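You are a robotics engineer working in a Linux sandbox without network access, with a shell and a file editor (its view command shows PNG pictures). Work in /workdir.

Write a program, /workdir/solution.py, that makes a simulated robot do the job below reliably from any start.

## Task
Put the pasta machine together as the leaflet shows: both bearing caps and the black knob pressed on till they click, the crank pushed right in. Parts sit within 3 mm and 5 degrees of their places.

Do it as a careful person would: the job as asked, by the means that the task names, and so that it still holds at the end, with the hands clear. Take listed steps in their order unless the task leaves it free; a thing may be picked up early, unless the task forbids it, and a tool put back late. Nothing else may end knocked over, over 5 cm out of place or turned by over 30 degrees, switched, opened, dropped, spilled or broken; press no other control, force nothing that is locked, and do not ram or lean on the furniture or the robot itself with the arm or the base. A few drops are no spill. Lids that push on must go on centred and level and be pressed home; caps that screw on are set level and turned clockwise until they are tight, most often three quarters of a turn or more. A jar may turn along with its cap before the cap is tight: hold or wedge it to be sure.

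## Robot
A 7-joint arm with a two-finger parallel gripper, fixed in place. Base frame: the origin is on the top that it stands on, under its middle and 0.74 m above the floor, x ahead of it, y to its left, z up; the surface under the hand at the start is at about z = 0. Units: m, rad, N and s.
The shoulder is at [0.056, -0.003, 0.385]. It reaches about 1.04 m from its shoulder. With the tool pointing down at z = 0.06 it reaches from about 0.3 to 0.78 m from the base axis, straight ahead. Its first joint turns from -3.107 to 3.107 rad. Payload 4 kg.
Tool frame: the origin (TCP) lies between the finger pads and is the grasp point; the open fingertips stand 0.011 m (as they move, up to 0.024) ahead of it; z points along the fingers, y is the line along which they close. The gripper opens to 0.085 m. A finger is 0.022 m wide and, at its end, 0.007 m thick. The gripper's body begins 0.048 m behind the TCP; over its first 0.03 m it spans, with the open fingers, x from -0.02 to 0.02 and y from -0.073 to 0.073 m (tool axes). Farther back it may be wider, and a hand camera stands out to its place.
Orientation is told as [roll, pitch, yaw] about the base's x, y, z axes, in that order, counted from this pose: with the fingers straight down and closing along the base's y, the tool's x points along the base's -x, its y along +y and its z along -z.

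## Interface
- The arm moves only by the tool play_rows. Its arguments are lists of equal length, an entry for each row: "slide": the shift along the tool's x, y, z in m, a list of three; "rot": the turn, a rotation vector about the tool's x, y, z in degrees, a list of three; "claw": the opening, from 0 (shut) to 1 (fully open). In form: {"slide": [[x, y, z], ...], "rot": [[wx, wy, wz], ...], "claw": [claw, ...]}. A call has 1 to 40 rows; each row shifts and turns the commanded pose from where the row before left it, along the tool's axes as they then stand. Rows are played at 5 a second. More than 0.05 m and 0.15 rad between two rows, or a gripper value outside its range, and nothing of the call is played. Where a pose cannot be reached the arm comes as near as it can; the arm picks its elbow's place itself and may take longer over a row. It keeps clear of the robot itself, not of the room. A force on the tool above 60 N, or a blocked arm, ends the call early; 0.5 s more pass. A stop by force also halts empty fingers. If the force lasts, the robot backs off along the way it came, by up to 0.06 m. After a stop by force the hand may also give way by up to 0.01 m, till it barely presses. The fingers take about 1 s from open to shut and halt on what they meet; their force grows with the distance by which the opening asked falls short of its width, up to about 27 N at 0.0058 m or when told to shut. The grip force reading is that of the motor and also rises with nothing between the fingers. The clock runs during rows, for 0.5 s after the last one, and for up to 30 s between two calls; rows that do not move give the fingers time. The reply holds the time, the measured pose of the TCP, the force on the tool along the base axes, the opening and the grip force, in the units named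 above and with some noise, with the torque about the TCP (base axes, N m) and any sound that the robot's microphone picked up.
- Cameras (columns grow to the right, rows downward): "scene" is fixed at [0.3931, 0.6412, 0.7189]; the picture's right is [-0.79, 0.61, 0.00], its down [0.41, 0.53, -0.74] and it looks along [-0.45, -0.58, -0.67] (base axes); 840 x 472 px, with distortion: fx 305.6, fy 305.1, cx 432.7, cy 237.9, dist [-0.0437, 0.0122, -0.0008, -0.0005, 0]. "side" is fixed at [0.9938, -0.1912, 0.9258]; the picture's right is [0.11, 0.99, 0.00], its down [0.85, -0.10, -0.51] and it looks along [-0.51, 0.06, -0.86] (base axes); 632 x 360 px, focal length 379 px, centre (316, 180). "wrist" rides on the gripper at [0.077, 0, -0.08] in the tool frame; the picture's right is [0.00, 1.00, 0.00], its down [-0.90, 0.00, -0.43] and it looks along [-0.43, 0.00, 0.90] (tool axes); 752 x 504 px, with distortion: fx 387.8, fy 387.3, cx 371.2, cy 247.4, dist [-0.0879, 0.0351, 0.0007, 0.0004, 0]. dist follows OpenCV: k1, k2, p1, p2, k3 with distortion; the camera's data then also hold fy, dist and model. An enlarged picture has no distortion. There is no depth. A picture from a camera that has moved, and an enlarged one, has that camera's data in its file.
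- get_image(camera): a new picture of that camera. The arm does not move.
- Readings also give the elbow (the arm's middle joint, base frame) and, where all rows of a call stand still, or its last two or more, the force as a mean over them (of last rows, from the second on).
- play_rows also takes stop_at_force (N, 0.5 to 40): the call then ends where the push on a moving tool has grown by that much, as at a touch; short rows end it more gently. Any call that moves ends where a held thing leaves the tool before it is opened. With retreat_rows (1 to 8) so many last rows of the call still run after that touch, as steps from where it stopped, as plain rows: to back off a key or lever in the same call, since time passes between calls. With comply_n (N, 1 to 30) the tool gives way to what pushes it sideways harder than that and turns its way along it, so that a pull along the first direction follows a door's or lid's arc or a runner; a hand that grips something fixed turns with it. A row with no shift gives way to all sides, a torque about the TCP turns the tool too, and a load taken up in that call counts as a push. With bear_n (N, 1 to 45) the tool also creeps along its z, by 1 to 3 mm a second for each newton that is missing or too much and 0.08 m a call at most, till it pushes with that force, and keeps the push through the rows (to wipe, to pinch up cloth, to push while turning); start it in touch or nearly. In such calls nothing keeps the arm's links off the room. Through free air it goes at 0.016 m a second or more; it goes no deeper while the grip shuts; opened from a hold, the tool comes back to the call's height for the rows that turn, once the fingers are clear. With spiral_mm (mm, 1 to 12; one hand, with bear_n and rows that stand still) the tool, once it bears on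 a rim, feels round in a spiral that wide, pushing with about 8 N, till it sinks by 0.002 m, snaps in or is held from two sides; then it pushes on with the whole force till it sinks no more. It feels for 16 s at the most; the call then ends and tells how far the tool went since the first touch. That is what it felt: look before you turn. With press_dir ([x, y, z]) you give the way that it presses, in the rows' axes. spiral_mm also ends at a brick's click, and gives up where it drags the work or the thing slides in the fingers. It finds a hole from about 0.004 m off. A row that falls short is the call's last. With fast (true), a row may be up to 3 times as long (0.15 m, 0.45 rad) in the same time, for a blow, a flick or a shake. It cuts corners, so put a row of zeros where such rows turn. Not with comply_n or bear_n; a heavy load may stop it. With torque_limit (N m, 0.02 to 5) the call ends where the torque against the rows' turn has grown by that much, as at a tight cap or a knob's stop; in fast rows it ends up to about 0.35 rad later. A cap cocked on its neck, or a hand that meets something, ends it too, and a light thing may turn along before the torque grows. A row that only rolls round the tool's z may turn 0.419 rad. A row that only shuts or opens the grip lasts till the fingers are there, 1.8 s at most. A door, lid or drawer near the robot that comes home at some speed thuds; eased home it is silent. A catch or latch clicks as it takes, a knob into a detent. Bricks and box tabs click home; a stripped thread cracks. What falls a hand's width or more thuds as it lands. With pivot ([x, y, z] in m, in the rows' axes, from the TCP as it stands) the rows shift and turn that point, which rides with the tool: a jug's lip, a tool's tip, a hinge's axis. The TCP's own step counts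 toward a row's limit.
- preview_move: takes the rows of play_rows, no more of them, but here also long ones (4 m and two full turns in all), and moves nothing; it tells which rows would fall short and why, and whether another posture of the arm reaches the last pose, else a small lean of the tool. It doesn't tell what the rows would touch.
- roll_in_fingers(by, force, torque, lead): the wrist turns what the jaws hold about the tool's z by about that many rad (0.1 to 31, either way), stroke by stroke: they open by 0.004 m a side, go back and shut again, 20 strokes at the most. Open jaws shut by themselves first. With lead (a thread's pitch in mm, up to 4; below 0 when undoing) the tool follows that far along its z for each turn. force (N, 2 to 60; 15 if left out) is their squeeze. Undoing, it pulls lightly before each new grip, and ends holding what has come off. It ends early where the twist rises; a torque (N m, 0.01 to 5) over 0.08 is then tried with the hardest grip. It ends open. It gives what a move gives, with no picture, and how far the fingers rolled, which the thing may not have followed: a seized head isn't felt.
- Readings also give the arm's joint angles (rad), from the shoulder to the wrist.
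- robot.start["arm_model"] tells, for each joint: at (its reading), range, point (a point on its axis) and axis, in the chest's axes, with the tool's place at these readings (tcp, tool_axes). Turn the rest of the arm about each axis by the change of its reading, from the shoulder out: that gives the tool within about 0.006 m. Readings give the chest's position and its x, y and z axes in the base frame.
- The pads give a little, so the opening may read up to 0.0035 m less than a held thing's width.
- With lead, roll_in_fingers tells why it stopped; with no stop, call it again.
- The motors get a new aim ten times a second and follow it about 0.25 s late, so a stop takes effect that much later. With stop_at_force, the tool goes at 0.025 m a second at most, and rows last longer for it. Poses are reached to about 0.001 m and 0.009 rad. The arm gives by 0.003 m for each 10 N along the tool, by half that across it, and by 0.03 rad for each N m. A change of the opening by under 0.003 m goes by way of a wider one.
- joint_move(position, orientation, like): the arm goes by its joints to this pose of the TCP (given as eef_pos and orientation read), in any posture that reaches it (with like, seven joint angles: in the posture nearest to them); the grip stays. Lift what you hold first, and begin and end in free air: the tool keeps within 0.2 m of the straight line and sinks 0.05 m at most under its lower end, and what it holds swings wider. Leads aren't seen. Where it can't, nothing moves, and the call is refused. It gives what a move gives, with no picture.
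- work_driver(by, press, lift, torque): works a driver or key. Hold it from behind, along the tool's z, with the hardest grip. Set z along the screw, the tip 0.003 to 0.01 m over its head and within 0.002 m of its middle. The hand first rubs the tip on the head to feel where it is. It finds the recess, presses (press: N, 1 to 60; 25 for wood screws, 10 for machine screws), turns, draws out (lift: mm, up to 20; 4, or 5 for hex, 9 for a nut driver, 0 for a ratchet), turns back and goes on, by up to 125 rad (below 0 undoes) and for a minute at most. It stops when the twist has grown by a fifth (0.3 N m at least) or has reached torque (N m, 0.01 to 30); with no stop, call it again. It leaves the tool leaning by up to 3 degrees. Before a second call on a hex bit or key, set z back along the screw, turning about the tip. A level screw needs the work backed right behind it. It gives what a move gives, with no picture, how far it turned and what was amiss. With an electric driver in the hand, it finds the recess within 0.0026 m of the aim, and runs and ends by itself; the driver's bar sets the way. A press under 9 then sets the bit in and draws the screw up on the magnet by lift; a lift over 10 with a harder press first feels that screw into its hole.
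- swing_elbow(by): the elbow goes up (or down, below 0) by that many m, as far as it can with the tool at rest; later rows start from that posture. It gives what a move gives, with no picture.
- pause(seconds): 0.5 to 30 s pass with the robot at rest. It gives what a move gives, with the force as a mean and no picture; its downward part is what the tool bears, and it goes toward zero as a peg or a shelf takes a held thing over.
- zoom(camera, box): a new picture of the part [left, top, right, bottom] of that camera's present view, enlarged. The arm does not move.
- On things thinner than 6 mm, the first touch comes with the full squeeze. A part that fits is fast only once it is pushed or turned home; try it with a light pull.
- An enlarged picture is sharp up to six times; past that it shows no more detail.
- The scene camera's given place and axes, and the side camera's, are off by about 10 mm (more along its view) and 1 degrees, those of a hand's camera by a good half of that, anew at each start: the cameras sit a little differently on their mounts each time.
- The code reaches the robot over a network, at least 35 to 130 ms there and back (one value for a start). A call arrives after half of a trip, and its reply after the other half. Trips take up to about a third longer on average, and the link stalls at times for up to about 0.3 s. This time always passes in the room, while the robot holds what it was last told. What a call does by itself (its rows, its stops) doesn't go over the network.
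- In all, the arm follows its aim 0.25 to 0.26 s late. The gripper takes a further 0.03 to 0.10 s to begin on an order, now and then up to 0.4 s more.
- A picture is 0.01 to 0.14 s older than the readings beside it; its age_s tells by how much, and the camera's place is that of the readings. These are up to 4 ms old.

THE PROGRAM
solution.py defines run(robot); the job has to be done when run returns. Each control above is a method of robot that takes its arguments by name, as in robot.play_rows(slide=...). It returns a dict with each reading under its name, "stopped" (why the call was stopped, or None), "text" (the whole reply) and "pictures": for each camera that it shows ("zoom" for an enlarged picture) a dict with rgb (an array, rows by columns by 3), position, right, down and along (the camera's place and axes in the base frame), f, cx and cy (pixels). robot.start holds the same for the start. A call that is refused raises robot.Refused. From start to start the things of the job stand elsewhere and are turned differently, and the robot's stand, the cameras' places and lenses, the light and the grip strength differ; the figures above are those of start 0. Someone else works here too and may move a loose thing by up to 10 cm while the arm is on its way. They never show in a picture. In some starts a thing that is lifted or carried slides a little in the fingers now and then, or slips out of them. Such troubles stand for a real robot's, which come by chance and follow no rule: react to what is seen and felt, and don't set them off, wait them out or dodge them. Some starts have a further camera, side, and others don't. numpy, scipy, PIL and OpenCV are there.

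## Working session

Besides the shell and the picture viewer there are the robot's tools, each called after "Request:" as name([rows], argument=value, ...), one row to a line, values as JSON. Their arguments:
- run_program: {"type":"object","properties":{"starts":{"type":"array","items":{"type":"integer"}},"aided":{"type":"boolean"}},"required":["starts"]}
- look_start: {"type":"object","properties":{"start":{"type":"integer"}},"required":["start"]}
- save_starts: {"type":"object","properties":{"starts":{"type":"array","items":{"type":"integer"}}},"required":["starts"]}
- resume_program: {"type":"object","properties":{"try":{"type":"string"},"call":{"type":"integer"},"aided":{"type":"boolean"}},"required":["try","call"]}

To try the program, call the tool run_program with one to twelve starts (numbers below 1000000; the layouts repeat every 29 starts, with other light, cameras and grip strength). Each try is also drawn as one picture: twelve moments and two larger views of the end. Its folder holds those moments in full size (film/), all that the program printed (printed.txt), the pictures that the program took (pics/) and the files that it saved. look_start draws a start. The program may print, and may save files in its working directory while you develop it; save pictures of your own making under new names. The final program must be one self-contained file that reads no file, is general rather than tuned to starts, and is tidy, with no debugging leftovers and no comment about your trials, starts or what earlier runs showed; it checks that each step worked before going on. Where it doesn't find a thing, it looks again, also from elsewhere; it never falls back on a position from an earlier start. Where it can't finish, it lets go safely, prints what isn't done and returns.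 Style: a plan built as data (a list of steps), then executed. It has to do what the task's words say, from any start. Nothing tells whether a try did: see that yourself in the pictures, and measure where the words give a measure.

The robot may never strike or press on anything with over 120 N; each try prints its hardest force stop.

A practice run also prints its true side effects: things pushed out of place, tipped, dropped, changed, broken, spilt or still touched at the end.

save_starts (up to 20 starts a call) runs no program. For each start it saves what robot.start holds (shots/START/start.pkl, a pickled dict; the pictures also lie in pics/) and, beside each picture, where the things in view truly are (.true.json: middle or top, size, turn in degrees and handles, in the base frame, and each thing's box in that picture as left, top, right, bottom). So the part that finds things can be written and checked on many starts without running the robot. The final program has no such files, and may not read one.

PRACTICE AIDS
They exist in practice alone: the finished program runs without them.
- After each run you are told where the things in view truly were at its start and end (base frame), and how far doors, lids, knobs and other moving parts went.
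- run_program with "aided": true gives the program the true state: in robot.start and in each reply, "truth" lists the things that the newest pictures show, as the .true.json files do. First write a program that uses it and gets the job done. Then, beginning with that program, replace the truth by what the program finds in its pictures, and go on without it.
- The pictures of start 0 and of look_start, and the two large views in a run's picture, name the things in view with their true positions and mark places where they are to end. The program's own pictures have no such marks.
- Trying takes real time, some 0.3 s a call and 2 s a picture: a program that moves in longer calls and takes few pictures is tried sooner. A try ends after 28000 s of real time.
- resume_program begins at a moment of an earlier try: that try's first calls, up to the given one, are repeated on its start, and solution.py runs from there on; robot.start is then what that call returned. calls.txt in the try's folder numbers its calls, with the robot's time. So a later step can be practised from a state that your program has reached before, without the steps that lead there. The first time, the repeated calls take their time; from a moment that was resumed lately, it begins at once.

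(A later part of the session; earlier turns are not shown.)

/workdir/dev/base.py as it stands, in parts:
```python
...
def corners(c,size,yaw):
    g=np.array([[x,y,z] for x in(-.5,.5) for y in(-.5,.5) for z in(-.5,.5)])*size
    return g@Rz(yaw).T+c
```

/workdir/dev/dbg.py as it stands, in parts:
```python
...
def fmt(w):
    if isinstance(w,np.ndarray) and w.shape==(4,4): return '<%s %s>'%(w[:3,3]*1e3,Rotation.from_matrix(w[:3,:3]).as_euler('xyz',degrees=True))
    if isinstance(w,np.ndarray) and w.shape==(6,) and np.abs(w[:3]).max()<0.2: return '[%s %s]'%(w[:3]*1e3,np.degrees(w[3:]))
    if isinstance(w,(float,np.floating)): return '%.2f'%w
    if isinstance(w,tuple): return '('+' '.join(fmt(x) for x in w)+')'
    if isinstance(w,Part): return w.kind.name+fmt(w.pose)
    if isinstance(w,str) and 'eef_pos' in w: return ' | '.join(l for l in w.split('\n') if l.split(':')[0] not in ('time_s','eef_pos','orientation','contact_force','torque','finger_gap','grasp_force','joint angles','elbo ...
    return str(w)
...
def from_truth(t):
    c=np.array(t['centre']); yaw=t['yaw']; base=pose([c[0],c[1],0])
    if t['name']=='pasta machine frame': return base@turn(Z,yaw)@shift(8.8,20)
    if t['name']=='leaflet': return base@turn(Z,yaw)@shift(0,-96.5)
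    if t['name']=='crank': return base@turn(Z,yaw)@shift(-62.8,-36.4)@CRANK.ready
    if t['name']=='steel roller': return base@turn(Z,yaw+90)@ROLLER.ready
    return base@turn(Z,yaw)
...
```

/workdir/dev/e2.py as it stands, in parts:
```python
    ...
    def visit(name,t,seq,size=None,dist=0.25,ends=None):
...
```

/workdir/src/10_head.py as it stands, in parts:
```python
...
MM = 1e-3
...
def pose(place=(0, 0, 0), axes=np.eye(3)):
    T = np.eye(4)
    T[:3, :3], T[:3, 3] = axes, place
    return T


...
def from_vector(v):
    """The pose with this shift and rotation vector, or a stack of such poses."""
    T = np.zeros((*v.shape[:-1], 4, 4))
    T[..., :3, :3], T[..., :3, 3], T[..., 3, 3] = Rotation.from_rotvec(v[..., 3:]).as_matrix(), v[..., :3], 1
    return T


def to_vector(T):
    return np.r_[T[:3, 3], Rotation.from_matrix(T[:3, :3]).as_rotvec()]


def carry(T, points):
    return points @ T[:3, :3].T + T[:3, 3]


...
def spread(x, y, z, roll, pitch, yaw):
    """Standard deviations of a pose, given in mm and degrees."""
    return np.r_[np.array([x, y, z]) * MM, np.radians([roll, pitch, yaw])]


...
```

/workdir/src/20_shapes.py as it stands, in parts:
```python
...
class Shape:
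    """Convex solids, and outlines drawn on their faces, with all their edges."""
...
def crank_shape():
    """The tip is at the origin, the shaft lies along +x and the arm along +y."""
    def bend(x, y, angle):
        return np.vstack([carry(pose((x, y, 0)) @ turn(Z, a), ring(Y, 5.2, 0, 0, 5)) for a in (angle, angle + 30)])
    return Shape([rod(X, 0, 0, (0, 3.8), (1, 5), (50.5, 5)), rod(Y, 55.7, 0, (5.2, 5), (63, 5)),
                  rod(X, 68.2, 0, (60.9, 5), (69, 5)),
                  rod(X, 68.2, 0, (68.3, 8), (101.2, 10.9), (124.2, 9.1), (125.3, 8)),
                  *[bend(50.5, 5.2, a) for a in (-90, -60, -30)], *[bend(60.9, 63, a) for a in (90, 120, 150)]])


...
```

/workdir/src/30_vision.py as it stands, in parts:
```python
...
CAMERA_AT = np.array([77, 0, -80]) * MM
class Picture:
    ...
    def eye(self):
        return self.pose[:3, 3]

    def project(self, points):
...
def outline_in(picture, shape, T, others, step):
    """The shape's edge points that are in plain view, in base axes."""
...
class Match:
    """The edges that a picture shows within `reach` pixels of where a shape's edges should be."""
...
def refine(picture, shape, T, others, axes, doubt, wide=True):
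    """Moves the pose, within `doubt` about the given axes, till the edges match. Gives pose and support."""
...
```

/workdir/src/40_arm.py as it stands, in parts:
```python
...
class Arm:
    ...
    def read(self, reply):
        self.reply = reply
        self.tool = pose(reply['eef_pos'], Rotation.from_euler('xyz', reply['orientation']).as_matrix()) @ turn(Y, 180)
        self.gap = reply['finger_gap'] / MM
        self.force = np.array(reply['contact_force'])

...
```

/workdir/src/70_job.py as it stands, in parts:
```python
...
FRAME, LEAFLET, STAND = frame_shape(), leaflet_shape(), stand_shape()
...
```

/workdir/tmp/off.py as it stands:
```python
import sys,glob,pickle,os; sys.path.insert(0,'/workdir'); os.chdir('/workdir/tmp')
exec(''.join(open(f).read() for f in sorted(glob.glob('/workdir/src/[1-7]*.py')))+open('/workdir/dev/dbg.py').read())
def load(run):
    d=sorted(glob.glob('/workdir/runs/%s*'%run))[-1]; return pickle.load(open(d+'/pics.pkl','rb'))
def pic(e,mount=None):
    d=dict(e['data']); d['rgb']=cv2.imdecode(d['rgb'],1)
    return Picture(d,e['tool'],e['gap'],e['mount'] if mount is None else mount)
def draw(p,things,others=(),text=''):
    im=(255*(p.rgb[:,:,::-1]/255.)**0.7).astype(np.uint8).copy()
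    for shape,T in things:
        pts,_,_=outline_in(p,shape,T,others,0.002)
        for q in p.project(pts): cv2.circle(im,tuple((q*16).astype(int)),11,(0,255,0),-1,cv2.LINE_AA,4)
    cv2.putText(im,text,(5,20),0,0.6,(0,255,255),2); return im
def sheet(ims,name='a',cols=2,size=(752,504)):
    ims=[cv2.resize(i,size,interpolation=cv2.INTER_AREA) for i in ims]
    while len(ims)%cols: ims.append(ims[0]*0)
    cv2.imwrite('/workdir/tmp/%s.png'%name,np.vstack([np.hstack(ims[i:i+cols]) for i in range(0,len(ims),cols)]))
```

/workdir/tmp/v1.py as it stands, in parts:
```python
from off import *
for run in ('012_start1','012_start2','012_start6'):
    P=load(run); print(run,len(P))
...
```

View /workdir/tmp/a.png

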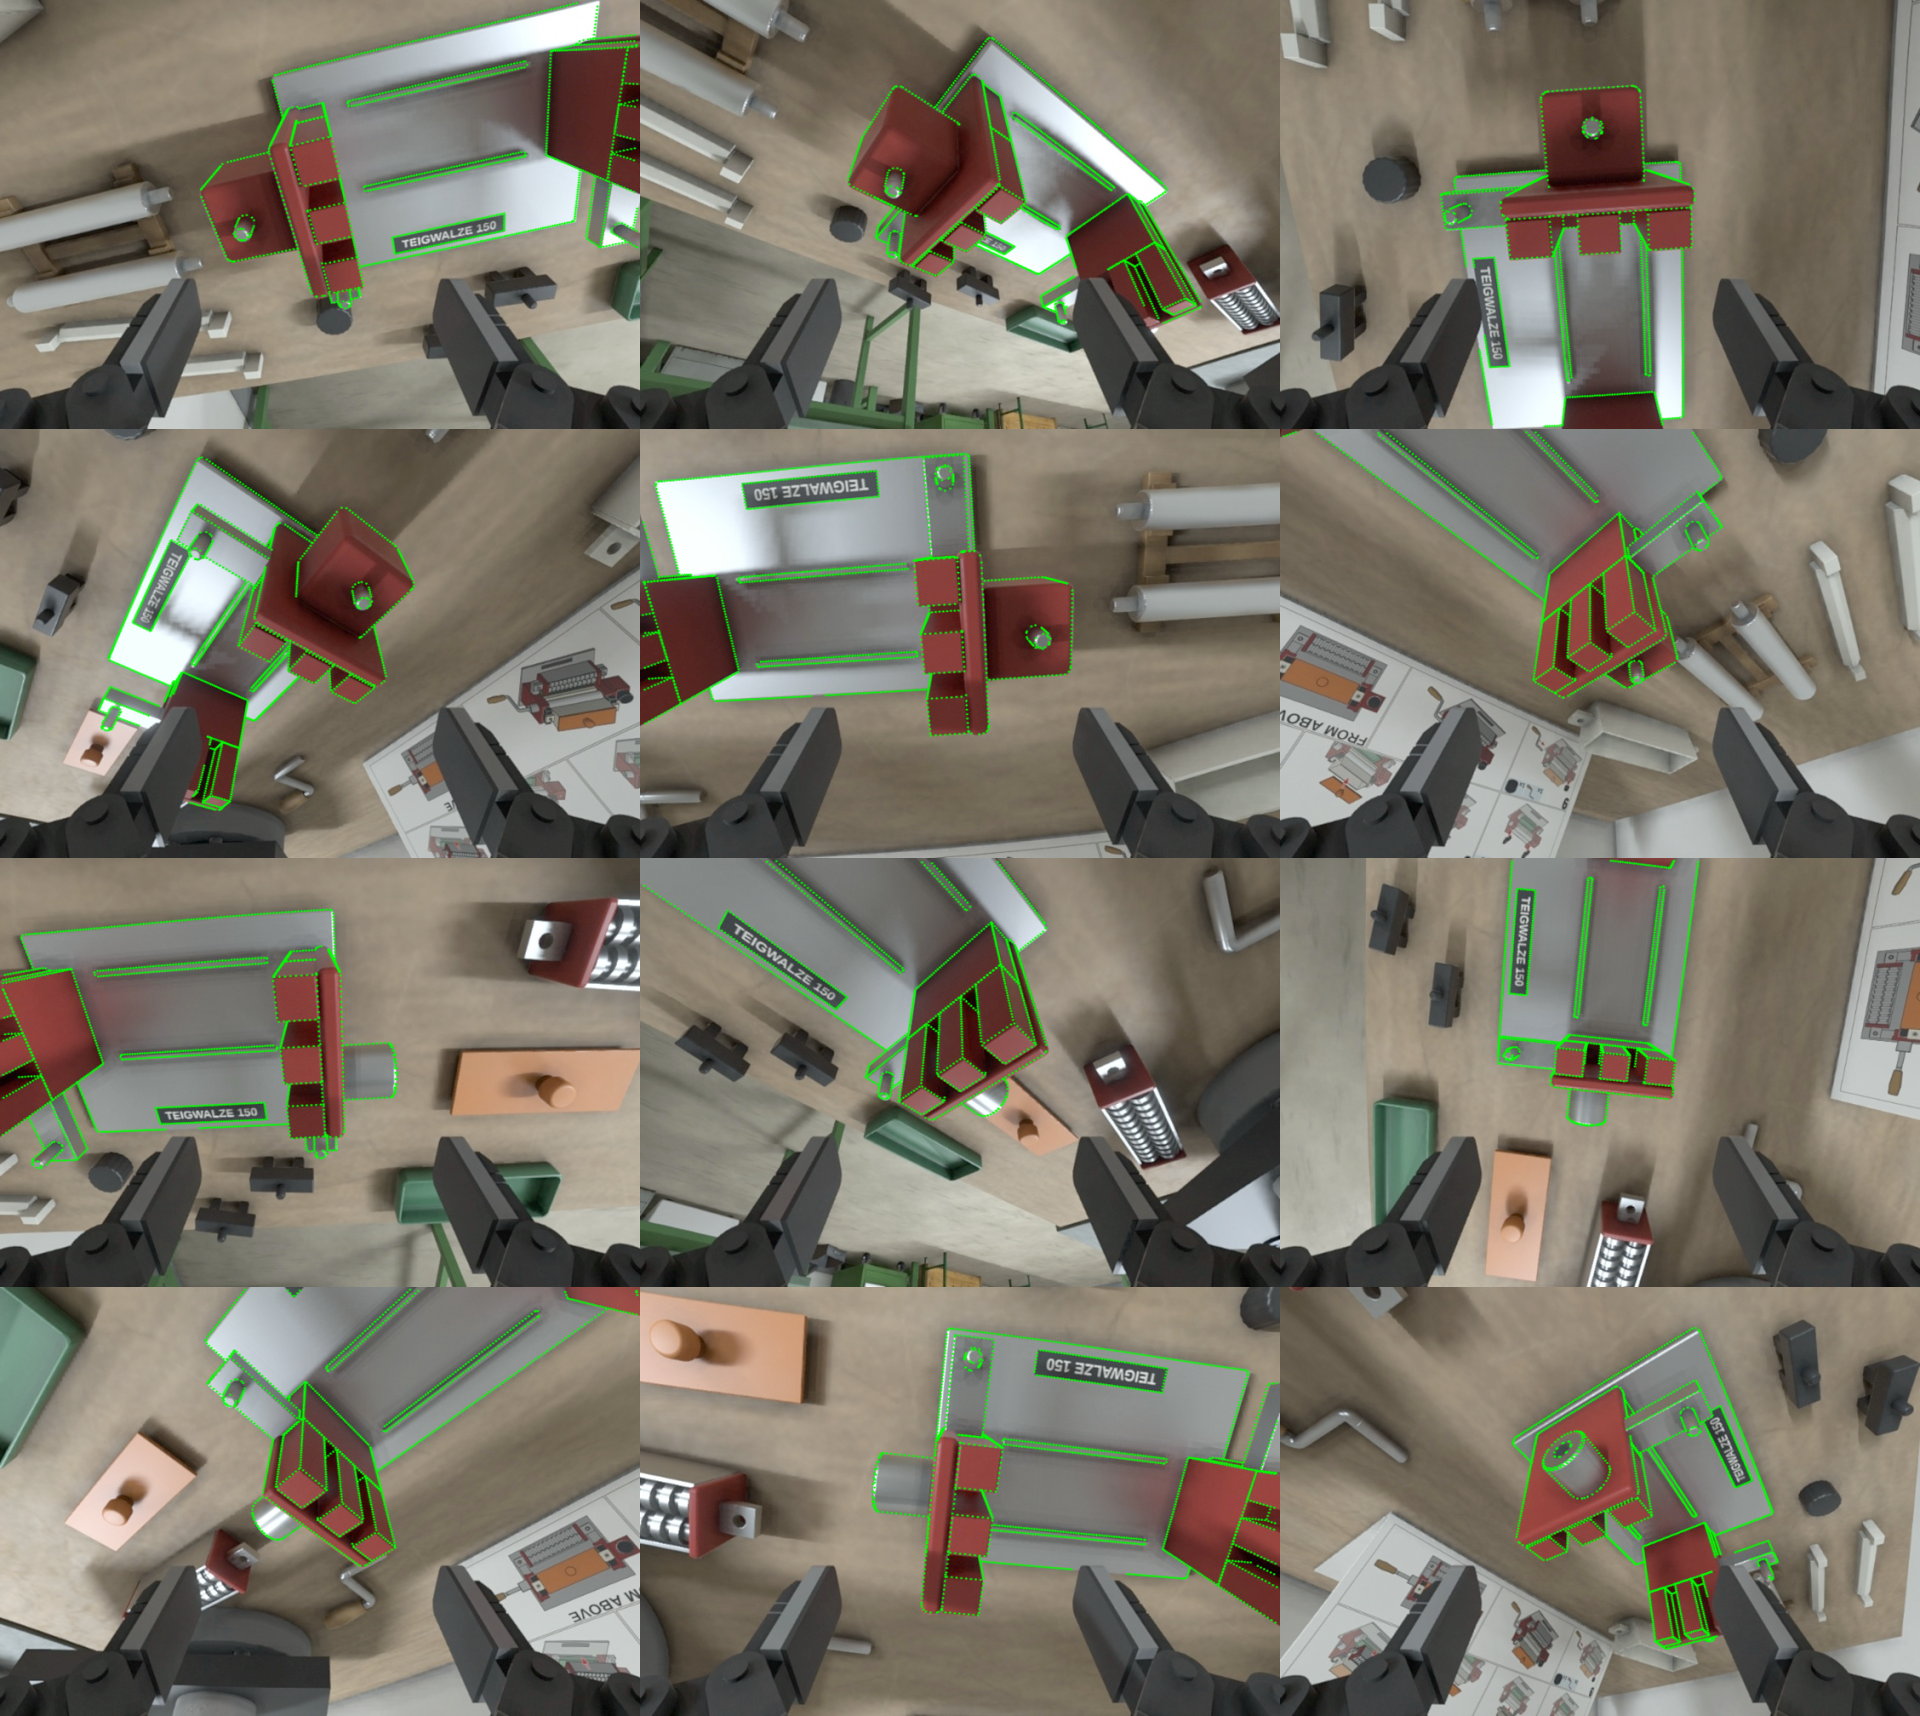

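```bash
cd /workdir/tmp; cat > ba.py <<'E'
from off import *
import ast,re,inspect
SRC=open('/workdir/src/20_shapes.py').read()
class Model:
    """shape function with its literals as parameters"""
    def __init__(s,name,src=None,fixed=(0,)):
        src=src or SRC
        fn=[n for n in ast.parse(src).body if getattr(n,'name','')==name][0]
        s.text=ast.get_source_segment(src,fn); s.vals=[]; s.name=name
        class Tr(ast.NodeTransformer):
            def visit_Constant(t,n):
                if isinstance(n.value,(int,float)) and n.value not in fixed:
                    if n.value not in s.vals: s.vals.append(n.value)
                    return ast.parse('P[%d]'%s.vals.index(n.value),mode='eval').body
                return n
            def visit_Call(t,n):
                if isinstance(n.func,ast.Attribute) and n.func.attr=='eye': return n
                return t.generic_visit(n)
            def visit_comprehension(t,n):
                if ast.unparse(n.iter) in ('(-1, 1)','(-90, -60, -30)','(90, 120, 150)','(angle, angle + 30)'): return n
                return t.generic_visit(n)
        s.code=compile(ast.fix_missing_locations(ast.Module([Tr().visit(fn)],[])),name,'exec')
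        s.p0=np.array(s.vals,float); s.p=s.p0.copy(); s.update()
    def raw(s,p):
        g=dict(globals()); g['P']=p; g['Shape']=lambda solids,outlines=():(solids,outlines); exec(s.code,g); return g[s.name]()
    def verts(s,p):
        so,ou=s.raw(p); return np.vstack([*so,*[o[0] for o in ou]])*MM
    def update(s):
        so,ou=s.raw(s.p); s.shape=Shape(so,ou); V=s.verts(s.p)
        s.dV=np.stack([(s.verts(s.p+1e-3*e)-V)/1e-3 for e in np.eye(len(s.p))],2)
        own=np.concatenate([*[[i]*len(x) for i,x in enumerate(so)],*[[-1]*len(o[0]) for o in ou]])
        def idx(pts):
            d=norm(pts[:,None]-V[None],axis=2)+1.0*(s.shape.owner[:,None]!=own[None]); return d.argmin(1)
        s.ia,s.ib=idx(s.shape.start),idx(s.shape.end)
    def jac(s,local):
        A,B=s.shape.start,s.shape.end; D=B-A
        t=np.clip(np.einsum('nej,ej->ne',local[:,None]-A,D)/(D*D).sum(1),0,1)
        e=norm(A+t[...,None]*D-local[:,None],axis=2).argmin(1); t=t[np.arange(len(e)),e][:,None,None]
        return s.dV[s.ia[e]]*(1-t)+s.dV[s.ib[e]]*t
    def source(s):
        def r(m):
            v=float(m.group(0))
            if v in s.vals and m.string[max(0,m.start()-4):m.start()]!='eye(': return ('%.1f'%s.p[s.vals.index(v)]).removesuffix('.0')
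            return m.group(0)
        return re.sub(r'(?<![\w.])\d+\.?\d*',r,s.text)
def soft(m,blur):
    k=np.exp(-0.5*(m.offsets/blur)**2)*m.clear; mass=k.sum(1)+1e-9
    return (k*m.offsets).sum(1)/mass, m.worth*mass/(mass+0.3)
def bundle(model,groups,free_mount=True,iters=6,sig=0.7,extra=False,doubt=spread(20,20,0.3,0.03,0.03,5),blurs=(2,1.5,1.2,1,0.8,0.7,0.7,0.7)):
    """groups: dict(pics,T,mount,others)"""
    n=len(model.p); k=12+(3 if extra else 0)
    for it in range(iters):
        N=n+k*len(groups); H=np.zeros((N,N)); b=np.zeros(N); res=[]
        for gi,g in enumerate(groups):
            cols=np.r_[np.arange(n),n+k*gi+np.arange(k)]
            for p in g['pics']:
                p.pose=p.stated@g['mount']
                try: m=Match(p,model.shape,g['T'],g.get('others',()),5)
                except Trouble: continue
                off,w=soft(m,blurs[it])
                J=np.einsum('nj,njp->np',m.pull@g['T'][:3,:3],model.jac(carry(inv(g['T']),m.points)))
                rows=np.c_[J,m.rows(g['T']),-m.rows(p.pose)]
                if extra:
                    px=p.project(m.points); nn=m.pull@p.pose[:3,:2]; nn/=norm(nn,axis=1)[:,None]
                    rows=np.c_[rows,((px-p.centre)*nn).sum(1),nn]
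                H[np.ix_(cols,cols)]+=(rows.T*w)@rows; b[cols]+=(rows.T*w)@off
                res.append((np.sqrt(np.average(off**2,weights=w)),m.support))
            d=np.r_[g.get('doubt',doubt),spread(5,5,8,0.6,0.6,0.6) if free_mount else np.ones(6)*1e-7]
            st=np.r_[to_vector(inv(g.get('T0',np.eye(4)))@g['T'])*(1 if 'T0' in g else np.array([0,0,1,0,0,0])),to_vector(g['mount'])*free_mount]
            if extra: d=np.r_[d,0.01,3,3]; st=np.r_[st,0,0,0]
            c=cols[n:]; H[c,c]+=4*d**-2.; b[c]-=4*st/d**2
        H[np.arange(n),np.arange(n)]+=4/sig**2; b[:n]-=4*(model.p-model.p0)/sig**2
        x=np.linalg.solve(H,b)
        model.p+=x[:n]; model.update()
        for gi,g in enumerate(groups):
            v=x[n+k*gi:n+k*gi+k]; g['T']=g['T']@from_vector(v[:6]); g['mount']=g['mount']@from_vector(v[6:12])
            if extra:
                g['ex']=g.get('ex',0)+v[12:]
                for p in g['pics']: p.focal=p.focal*(1+v[12]); p.centre=p.centre+v[13:]
        print(it,np.mean(res,0),np.min(res,0)[1],flush=True)
    sd=2*np.sqrt(np.diag(np.linalg.inv(H))[:n])
    print('  '.join('%g>%.2f(%.2f)'%t for t in zip(model.p0,model.p,sd)))
    for g in groups: print(fmt(g['T']),fmt(to_vector(g['mount'])),g.get('ex',0)*np.array([1000,1,1]))
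RUNS=('012_start1','012_start2','012_start6')
E
cat > b1.py <<'E'
from ba import *
G=[]
for run in RUNS:
    P=load(run); G.append(dict(pics=[pic(e) for e in P if e['tag']=='frame'],T=P[-1]['frame'],mount=P[-1]['mount']))
    print(fmt(G[-1]['T']),fmt(to_vector(G[-1]['mount'])))
m=Model('frame_shape')
bundle(m,G,iters=7)
print(m.source())
pickle.dump([(g['T'],g['mount']) for g in G],open('cal012.pkl','wb'))
bundle(m,G,iters=3,extra=True,blurs=(0.8,0.7,0.7))
E
time python3 b1.py
```

```text
<[ 434.84 -180.23   -0.08] [  0.06  -0.05 134.81]> [[-2.49  0.29 -1.4 ] [0.6  0.79 0.01]]
<[ 435.14 -180.08   -0.01] [ -0.    -0.01 134.87]> [[-3.12  0.32  3.32] [ 0.25  0.06 -0.04]]
<[434.85 180.2    0.65] [  0.    -0.06 179.67]> [[  4.79  -0.06 -12.36] [ 0.38 -0.5  -0.  ]]
0 [0.72 0.8 ] 0.5279429250891795
1 [0.55 0.86] 0.6632583503749148
2 [0.52 0.86] 0.6837294332723948
3 [0.51 0.87] 0.7317294598275078
4 [0.5  0.87] 0.7460200832721038
5 [0.48 0.87] 0.7455038186745504
6 [0.48 0.87] 0.7598425196850395
105>104.85(0.05)  100>99.60(0.04)  60>59.57(0.04)  9.4>9.67(0.13)  2.7>2.13(0.12)  142.7>142.74(0.08)  99>100.43(0.19)  21.6>21.77(0.07)  49.3>49.53(0.23)  93.9>94.10(0.18)  3.5>4.01(0.25)  125>125.03(0.07)  4>3.93(0.03)  104.4>104.55(0.40)  106>106.09(0.26)  3>3.10(0.13)  13.5>13.51(0.06)  94.5>94.57(0.15)  101>100.88(0.03)  13>12.96(0.05)  124.3>124.26(0.10)  12.3>11.84(0.28)  29.4>29.09(0.03)  33>32.93(0.02)  8.4>9.69(0.27)  11.3>11.28(0.27)  1.2>1.32(0.24)  76.2>76.35(0.02)  92.1>92.00(0.02)  35.8>35.79(0.02)  65.4>65.37(0.13)  8.1>8.12(0.02)  114>114.17(0.12)  18.9>18.87(0.02)  91.8>91.89(0.04)  37.9>37.63(0.04)  7.4>9.45(0.26)  114.2>114.18(0.14)  3.2>2.68(0.12)  79.4>79.51(0.03)  98.8>98.75(0.04)  83.9>83.80(0.04)  52.2>52.44(0.14)  64.2>64.45(0.13)  89>89.01(0.04)  72>72.00(0.04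)  80.2>80.22(0.23)  82.1>82.42(0.17)  2.9>2.77(0.07)  45>44.90(0.09)  93.1>92.95(0.06)  77.2>77.20(0.06)  5.3>5.25(0.40)
<[ 434.92 -180.11    0.32] [ -0.02  -0.02 135.  ]> [[-2.26 -0.21 -1.58] [ 0.49  0.73 -0.19]] [0 0 0]
<[ 435.22 -180.19    0.51] [ -0.03   0.07 135.  ]> [[-2.99  0.43  2.99] [ 0.22  0.03 -0.18]] [0 0 0]
<[435.1  180.17   0.66] [  -0.02   -0.01 -179.96]> [[  4.52  -0.2  -12.05] [ 0.33 -0.44 -0.33]] [0 0 0]
def frame_shape():
    """The origin is on the table between the cheeks; +x is the crank's side and -y the front."""
    solids = [box(-104.8, 104.8, -99.6, 59.6, 0, 9.7, 2.1), box(-142.7, -100.4, -21.8, 21.8, 49.5, 94.1, 4),
              rod(Z, -125, 0, (94.1, 3.9), (104.5, 3.9), (106.1, 3.1)),
              rod(X, -13.5, 94.6, (100.9, 13), (124.3, 13), (125, 11.8))]
    solids += both_sides(box(-59.6, 59.6, 29.1, 32.9, 9.7, 11.3, 1.3))
    solids += both_ends(box(76.3, 92, -35.8, 35.8, 9.7, 65.4), box(76.3, 92, -8.1, 8.1, 65.4, 114.2),
                        *both_sides(box(76.3, 92, 18.9, 35.8, 65.4, 114.2)),
                        box(91.9, 100.9, -37.6, 37.6, 9.4, 114.2, 2.7),
                        box(79.5, 98.8, -83.8, -35.8, 52.4, 64.5),
                        rod(Z, 89, -72, (64.5, 3.9), (80.2, 3.9), (82.4, 2.8)))
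    label = np.array([[-44.9, -93, 9.7], [44.9, -93, 9.7], [44.9, -77.2, 9.7], [-44.9, -77.2, 9.7]])
    return Shape(solids, [(label, UP), (ring(X, -13.5, 94.6, 125, 5.2), np.eye(3)[X])])
0 [0.49 0.87] 0.7600687622789783
1 [0.48 0.88] 0.7668008671415298
2 [0.48 0.88] 0.7534501473096603
105>104.84(0.05)  100>99.59(0.04)  60>59.58(0.04)  9.4>9.64(0.13)  2.7>2.13(0.12)  142.7>142.72(0.08)  99>100.44(0.19)  21.6>21.75(0.07)  49.3>49.50(0.23)  93.9>94.11(0.18)  3.5>4.01(0.24)  125>125.03(0.07)  4>3.93(0.03)  104.4>104.47(0.41)  106>106.06(0.26)  3>3.09(0.13)  13.5>13.51(0.06)  94.5>94.57(0.15)  101>100.89(0.03)  13>12.96(0.05)  124.3>124.26(0.10)  12.3>11.79(0.26)  29.4>29.00(0.03)  33>32.94(0.02)  8.4>10.18(0.27)  11.3>11.31(0.27)  1.2>1.27(0.24)  76.2>76.35(0.02)  92.1>91.97(0.02)  35.8>35.78(0.02)  65.4>65.42(0.13)  8.1>8.11(0.02)  114>114.20(0.12)  18.9>18.86(0.02)  91.8>91.89(0.04)  37.9>37.62(0.04)  7.4>9.43(0.26)  114.2>114.23(0.14)  3.2>2.70(0.12)  79.4>79.52(0.03)  98.8>98.75(0.04)  83.9>83.81(0.04)  52.2>52.40(0.14)  64.2>64.44(0.13)  89>89.01(0.04)  72>72.00(0.04)  80.2>80.31(0.22)  82.1>82.43(0.17)  2.9>2.75(0.07)  45>44.90(0.09)  93.1>92.94(0.06)  77.2>77.19(0.06)  5.3>5.24(0.40)
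<[ 434.92 -180.11    0.38] [ -0.02  -0.02 135.  ]> [[-2.27 -0.21 -1.51] [ 0.49  0.74 -0.19]] [-0.61  0.03  0.01]
<[ 435.22 -180.19    0.52] [ -0.03   0.08 135.01]> [[-3.02  0.48  2.8 ] [ 0.14 -0.02 -0.18]] [ 1.04 -0.41  0.62]
<[435.09 180.16   0.65] [  -0.02   -0.02 -179.96]> [[  4.49  -0.18 -12.19] [ 0.28 -0.5  -0.33]] [ 0.91 -0.47  0.34]
real	1m30.182s
user	2m16.681s
sys	0m13.729s
```

```bash
cd /workdir/tmp; cat > b2.py <<'E'
from ba import *
cal=pickle.load(open('cal012.pkl','rb'))
DATA={run:load(run) for run in RUNS}
def groups(name,shape):
    G=[]
    for run,(F,mount) in zip(RUNS,cal):
        P=DATA[run]; es=[e for e in P if e['tag']==name]
        c=es[0]; look=carry(c['tool'],CAMERA_AT); al=np.array(c['data']['along']); tgt=look+al*0.15
        ts=[t for t in es[-1]['truth'] if t['name']==name]
        if not ts: continue
        t=min(ts,key=lambda t:norm(np.array(t['centre'])-tgt)); T=from_truth(t)
        ps=[pic(e,mount) for e in es if any(u['name']==name and norm(np.array(u['centre'])-t['centre'])<0.003 for u in e['truth'])]
        T,s=refine(ps[len(ps)//2],shape,T,(),pose(carry(T,shape.corners.mean(0))),spread(2,2,.2,.1,.1,1.5))
        others=[(FRAME,F)]
        G.append(dict(pics=ps,T=T,T0=T,mount=mount,others=others,doubt=spread(20,20,0.1,0.05,0.05,5) if name!='crank' else spread(5,5,1,2,2,3)))
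    return G
def fit(name,fn,src=None,sig=0.7):
    m=Model(fn,src); G=groups(name,m.shape); print('==',name,[len(g['pics']) for g in G])
    bundle(m,G,free_mount=False,iters=5,sig=sig); print(m.source())
    ims=[]
    for g in G:
        for p in g['pics'][::2][:2]:
            px=p.project(carry(g['T'],m.shape.corners)); lo=np.maximum(px.min(0)-15,0).astype(int); hi=np.minimum(px.max(0)+15,p.size).astype(int)
            c=(lo+hi)/2; h=max((hi-lo)[0]/1.5,(hi-lo)[1])/2; s=300/h
            M=np.array([[s,0,450-s*c[0]],[0,s,300-s*c[1]]])
            im=cv2.warpAffine((255*(p.rgb[:,:,::-1]/255.)**0.7).astype(np.uint8),M,(900,600),flags=cv2.INTER_CUBIC)
            pts,_,_=outline_in(p,m.shape,g['T'],g['others'],0.0025)
            for q in p.project(pts)@M[:,:2].T+M[:,2]: cv2.circle(im,tuple((q*16).astype(int)),16,(0,255,255),-1,cv2.LINE_AA,4)
            ims.append(im)
    sheet(ims,fn,cols=2,size=(900,600))
if __name__=='__main__':
    names={'tray':'crumb tray','scraper':'scraper','roller':'steel roller','cap':'bearing cap','hopper':'hopper','lid':'hopper lid','noodle':'noodle attachment','crank':'crank','knob':'gap knob'}
    for k in sys.argv[1:]: fit(names[k],k+'_shape')
E
(OMP_NUM_THREADS=1 python3 b2.py tray scraper roller cap > l1.txt 2>&1 &  OMP_NUM_THREADS=1 python3 b2.py hopper lid noodle crank knob > l2.txt 2>&1; wait); grep -v '^[0-3] \[' l1.txt l2.txt -h
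```

```text
== crumb tray [6, 6, 6]
4 [0.73 0.61] 0.408623417721519
71.4>71.16(0.05)  25.7>25.60(0.04)  2.9>3.44(0.09)  71>70.94(0.08)  27.9>27.66(0.03)  20.2>20.02(0.06)  1.1>1.37(0.04)  73.7>73.50(0.04)  25.4>25.57(0.07)
<[405.51 114.85  -0.44] [ -0.1    0.01 133.38]> [[-2.26 -0.21 -1.58] [ 0.49  0.73 -0.19]] [0 0 0]
<[359.11 157.74  -0.25] [  0.07   0.01 137.84]> [[-2.99  0.43  2.99] [ 0.22  0.03 -0.18]] [0 0 0]
<[211.02 336.15  -0.39] [   0.05    0.03 -169.29]> [[  4.52  -0.2  -12.05] [ 0.33 -0.44 -0.33]] [0 0 0]
def tray_shape():
    return Shape([box(-71.2, 71.2, -25.6, 25.6, 0, 3.4), *both_sides(box(-70.9, 70.9, 25.6, 27.7, 0, 20, 1.4)),
                  *both_ends(box(71.2, 73.5, -25.6, 25.6, 0, 20, 1.4))])
== scraper [4, 4, 4]
4 [0.42 0.74] 0.641116526362428
74.2>74.05(0.08)  8>7.99(0.03)  9.5>9.88(0.09)  2.3>2.36(0.05)  15>16.32(0.11)  76.7>76.60(0.07)  90.8>90.84(0.07)  4.9>4.82(0.04)  1.4>1.49(0.22)  23.7>23.78(0.11)  3.4>3.40(0.69)  4.7>4.50(0.09)  12.6>13.69(0.22)
<[ 760.32 -250.83    0.17] [  0.03  -0.03 130.15]> [[-2.26 -0.21 -1.58] [ 0.49  0.73 -0.19]] [0 0 0]
<[ 754.17 -271.56    0.26] [  0.04   0.02 131.27]> [[-2.99  0.43  2.99] [ 0.22  0.03 -0.18]] [0 0 0]
<[692.85 377.45   0.22] [  0.03   0.01 179.44]> [[  4.52  -0.2  -12.05] [ 0.33 -0.44 -0.33]] [0 0 0]
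def scraper_shape():
    blade = np.vstack([box(-74, 74, -8, 8, 0, 9.9), box(-74, 74, -2.4, 2.4, 0, 16.3)])
    block = np.vstack([box(76.6, 90.8, -4.8, 4.8, 1.5, 23.8), box(76.6, 90.8, -3.4, 3.4, 0, 1.5)])
    return Shape([blade, box(-76.6, 76.6, -4.5, 4.5, 1.5, 13.7), *both_ends(block)])
== steel roller [4, 4, 4]
4 [0.45 0.94] 0.906028368794326
74.9>74.62(0.06)  12.5>12.57(0.02)  5>4.91(0.07)  89.2>88.94(0.43)  91.1>90.81(0.18)  3.8>3.92(0.25)
<[ 677.41 -342.05   20.2 ] [  0.01  -0.01 135.15]> [[-2.26 -0.21 -1.58] [ 0.49  0.73 -0.19]] [0 0 0]
<[ 689.02 -342.2    20.2 ] [ -0.     0.01 131.96]> [[-2.99  0.43  2.99] [ 0.22  0.03 -0.18]] [0 0 0]
<[687.62 227.48  20.31] [   0.     -0.   -171.64]> [[  4.52  -0.2  -12.05] [ 0.33 -0.44 -0.33]] [0 0 0]
def roller_shape():
    return Shape([rod(X, 0, 0, (-74.6, 12.6), (74.6, 12.6)),
                  *both_ends(rod(X, 0, 0, (74.6, 4.9), (88.9, 4.9), (90.8, 3.9)))])
== bearing cap [7, 7, 7]
4 [0.5  0.94] 0.6261538461538462
7.1>7.00(0.06)  8.7>8.76(0.10)  18.2>18.22(0.09)  2.4>2.85(0.38)  13.6>13.90(0.12)  9.8>10.03(0.19)  17.1>16.93(0.14)  7.8>7.58(0.04)  27>26.82(0.05)  29.6>29.89(0.10)  1.4>1.27(0.16)  4>3.82(0.04)  39.6>39.79(0.29)  41.8>41.89(0.13)  2.5>2.63(0.10)
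<[578.88 -44.32  -0.05] [   0.      0.   -147.55]> [[-2.26 -0.21 -1.58] [ 0.49  0.73 -0.19]] [0 0 0]
<[616.91 -86.5   -0.01] [   0.02   -0.   -163.36]> [[-2.99  0.43  2.99] [ 0.22  0.03 -0.18]] [0 0 0]
<[469.99 345.24   0.19] [   0.01    0.   -117.74]> [[  4.52  -0.2  -12.05] [ 0.33 -0.44 -0.33]] [0 0 0]
def cap_shape():
    leg = np.vstack([box(-7, 7, 8.8, 18.2, 2.9, 13.9), box(-7, 7, 10, 16.9, 0, 2.9)])
    return Shape([box(-7.6, 7.6, -26.8, 26.8, 13.9, 29.9, 1.3), *both_sides(leg),
                  rod(Z, 0, 0, (29.9, 3.8), (39.8, 3.8), (41.9, 2.6))])
== hopper [4, 3, 6]
4 [0.46 0.91] 0.8507731032002875
18>17.88(0.04)  27>26.86(0.03)  45.8>45.92(0.06)  69.1>69.06(0.04)  2.9>2.74(0.04)  72>71.88(0.04)  84.3>84.15(0.17)  23.7>23.71(0.13)  4.6>4.54(0.13)  95>94.98(0.08)  12>11.99(0.07)  18.1>18.38(0.19)
<[ 558.97 -494.7    -0.08] [  0.03  -0.   149.87]> [[-2.26 -0.21 -1.58] [ 0.49  0.73 -0.19]] [0 0 0]
<[ 537.21 -458.63    0.03] [  0.02   0.03 147.76]> [[-2.99  0.43  2.99] [ 0.22  0.03 -0.18]] [0 0 0]
<[621.6   38.9    0.12] [  0.    -0.03 177.35]> [[  4.52  -0.2  -12.05] [ 0.33 -0.44 -0.33]] [0 0 0]
def hopper_shape():
    slope = ((17.9, 0), (26.9, 45.9))
    side = np.array([[x, y - wall, z] for x in (-69.1, 69.1) for y, z in slope for wall in (0, 2.7)])
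    end = np.array([[x, y * s, z] for x in (69.1, 71.9) for y, z in slope for s in (-1, 1)])
    holes = [(hole, UP) for hole in both_ends(ring(Z, 84.2, 0, 23.7, 4.5))]
    return Shape([*both_sides(side), *both_ends(end, box(71.9, 95, -12, 12, 18.4, 23.7))], holes)
== hopper lid [4, 4, 3]
4 [0.46 0.95] 0.9017951425554381
72.9>72.79(0.06)  27.8>27.68(0.04)  6>7.01(0.10)  9.4>10.18(0.07)  67.5>67.52(0.25)  22.3>20.64(0.13)  7.6>7.67(0.12)  17>17.02(0.40)  18.8>19.43(0.18)  10.9>10.86(0.08)  30.8>30.42(0.44)  32.4>31.81(0.13)
<[296.11  62.23   0.07] [  0.06   0.   132.88]> [[-2.26 -0.21 -1.58] [ 0.49  0.73 -0.19]] [0 0 0]
<[292.52  68.89   0.39] [  0.08   0.06 134.77]> [[-2.99  0.43  2.99] [ 0.22  0.03 -0.18]] [0 0 0]
<[178.5  250.3    0.32] [   0.07    0.05 -179.61]> [[  4.52  -0.2  -12.05] [ 0.33 -0.44 -0.33]] [0 0 0]
def lid_shape():
    return Shape([box(-72.8, 72.8, -27.7, 27.7, 7, 10.2), box(-67.5, 67.5, -20.6, 20.6, 0, 7),
                  rod(Z, 0, 0, (10.2, 7.7), (17, 7.7)),
                  rod(Z, 0, 0, (17, 7.7), (19.4, 10.9), (30.4, 10.9), (31.8, 10.2))])
== noodle attachment [3, 3, 3]
4 [0.56 0.8 ] 0.7001718213058419
89>88.83(0.16)  32.5>32.49(0.11)  4.6>4.59(0.12)  66>66.50(0.08)  21.1>21.26(0.04)  36>35.85(0.11)  67>66.99(0.08)  23.8>24.02(0.03)  44.5>44.47(0.07)  75>74.78(0.07)  23.7>23.72(0.08)  50.2>50.60(0.13)  2.2>2.84(0.20)  100>99.82(0.09)  11>10.93(0.06)  25.1>24.96(0.17)
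<[190.2   25.51  -0.03] [  0.04   0.01 128.89]> [[-2.26 -0.21 -1.58] [ 0.49  0.73 -0.19]] [0 0 0]
<[230.55  17.32  -0.  ] [  0.01   0.03 139.39]> [[-2.99  0.43  2.99] [ 0.22  0.03 -0.18]] [0 0 0]
<[192.15 157.49  -0.01] [  0.03  -0.01 167.03]> [[  4.52  -0.2  -12.05] [ 0.33 -0.44 -0.33]] [0 0 0]
def noodle_shape():
    holes = [(hole, UP) for hole in both_ends(ring(Z, 88.8, 0, 32.5, 4.6))]
    return Shape([box(-66.5, 66.5, -21.3, 21.3, 0, 35.8), *both_sides(box(-67, 67, 21.3, 24, 0, 44.5)),
                  *both_ends(box(66.5, 74.8, -23.7, 23.7, 0, 50.6, 2.8), box(74.8, 99.8, -10.9, 10.9, 25, 32.5))], holes)
== crank [3, 3, 2]
4 [0.68 0.64] 0.4813688212927757
5.2>5.11(0.16)  5>4.78(0.04)  3.8>3.91(0.27)  1>0.75(0.29)  50.5>50.37(0.23)  55.7>55.97(0.17)  63>62.62(0.16)  68.2>67.68(0.15)  60.9>61.16(0.22)  69>69.00(0.70)  68.3>68.44(0.24)  8>7.84(0.10)  101.2>101.65(0.59)  10.9>11.02(0.10)  124.2>124.16(0.32)  9.1>9.10(0.15)  125.3>125.59(0.27)
<[ 226.38 -185.26    4.55] [ -2.58  -5.14 129.  ]> [[-2.26 -0.21 -1.58] [ 0.49  0.73 -0.19]] [0 0 0]
<[ 253.42 -173.02    5.68] [ -2.88  -4.77 138.13]> [[-2.99  0.43  2.99] [ 0.22  0.03 -0.18]] [0 0 0]
<[320.    38.96   5.16] [  -2.28   -4.83 -147.58]> [[  4.52  -0.2  -12.05] [ 0.33 -0.44 -0.33]] [0 0 0]
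def crank_shape():
    """The tip is at the origin, the shaft lies along +x and the arm along +y."""
    def bend(x, y, angle):
        return np.vstack([carry(pose((x, y, 0)) @ turn(Z, a), ring(Y, 5.1, 0, 0, 4.8)) for a in (angle, angle + 30)])
    return Shape([rod(X, 0, 0, (0, 3.9), (0.7, 4.8), (50.4, 4.8)), rod(Y, 56, 0, (5.1, 4.8), (62.6, 4.8)),
                  rod(X, 67.7, 0, (61.2, 4.8), (69, 4.8)),
                  rod(X, 67.7, 0, (68.4, 7.8), (101.6, 11), (124.2, 9.1), (125.6, 7.8)),
                  *[bend(50.4, 5.1, a) for a in (-90, -60, -30)], *[bend(61.2, 62.6, a) for a in (90, 120, 150)]])
== gap knob [7, 6, 6]
4 [0.5  0.91] 0.8463768115942026
15.9>15.97(0.04)  19.3>18.39(0.25)  19.8>19.57(0.10)  15.4>15.32(0.06)
<[ 612.06 -154.23   -0.02] [  0.    -0.   -26.58]> [[-2.26 -0.21 -1.58] [ 0.49  0.73 -0.19]] [0 0 0]
<[ 636.91 -185.      0.02] [ -0.     0.   -69.14]> [[-2.99  0.43  2.99] [ 0.22  0.03 -0.18]] [0 0 0]
<[539.75 356.42   0.03] [ 0.01  0.   -1.98]> [[  4.52  -0.2  -12.05] [ 0.33 -0.44 -0.33]] [0 0 0]
def knob_shape():
    return Shape([rod(Z, 0, 0, (0, 16), (18.4, 16), (19.6, 15.3))])
```

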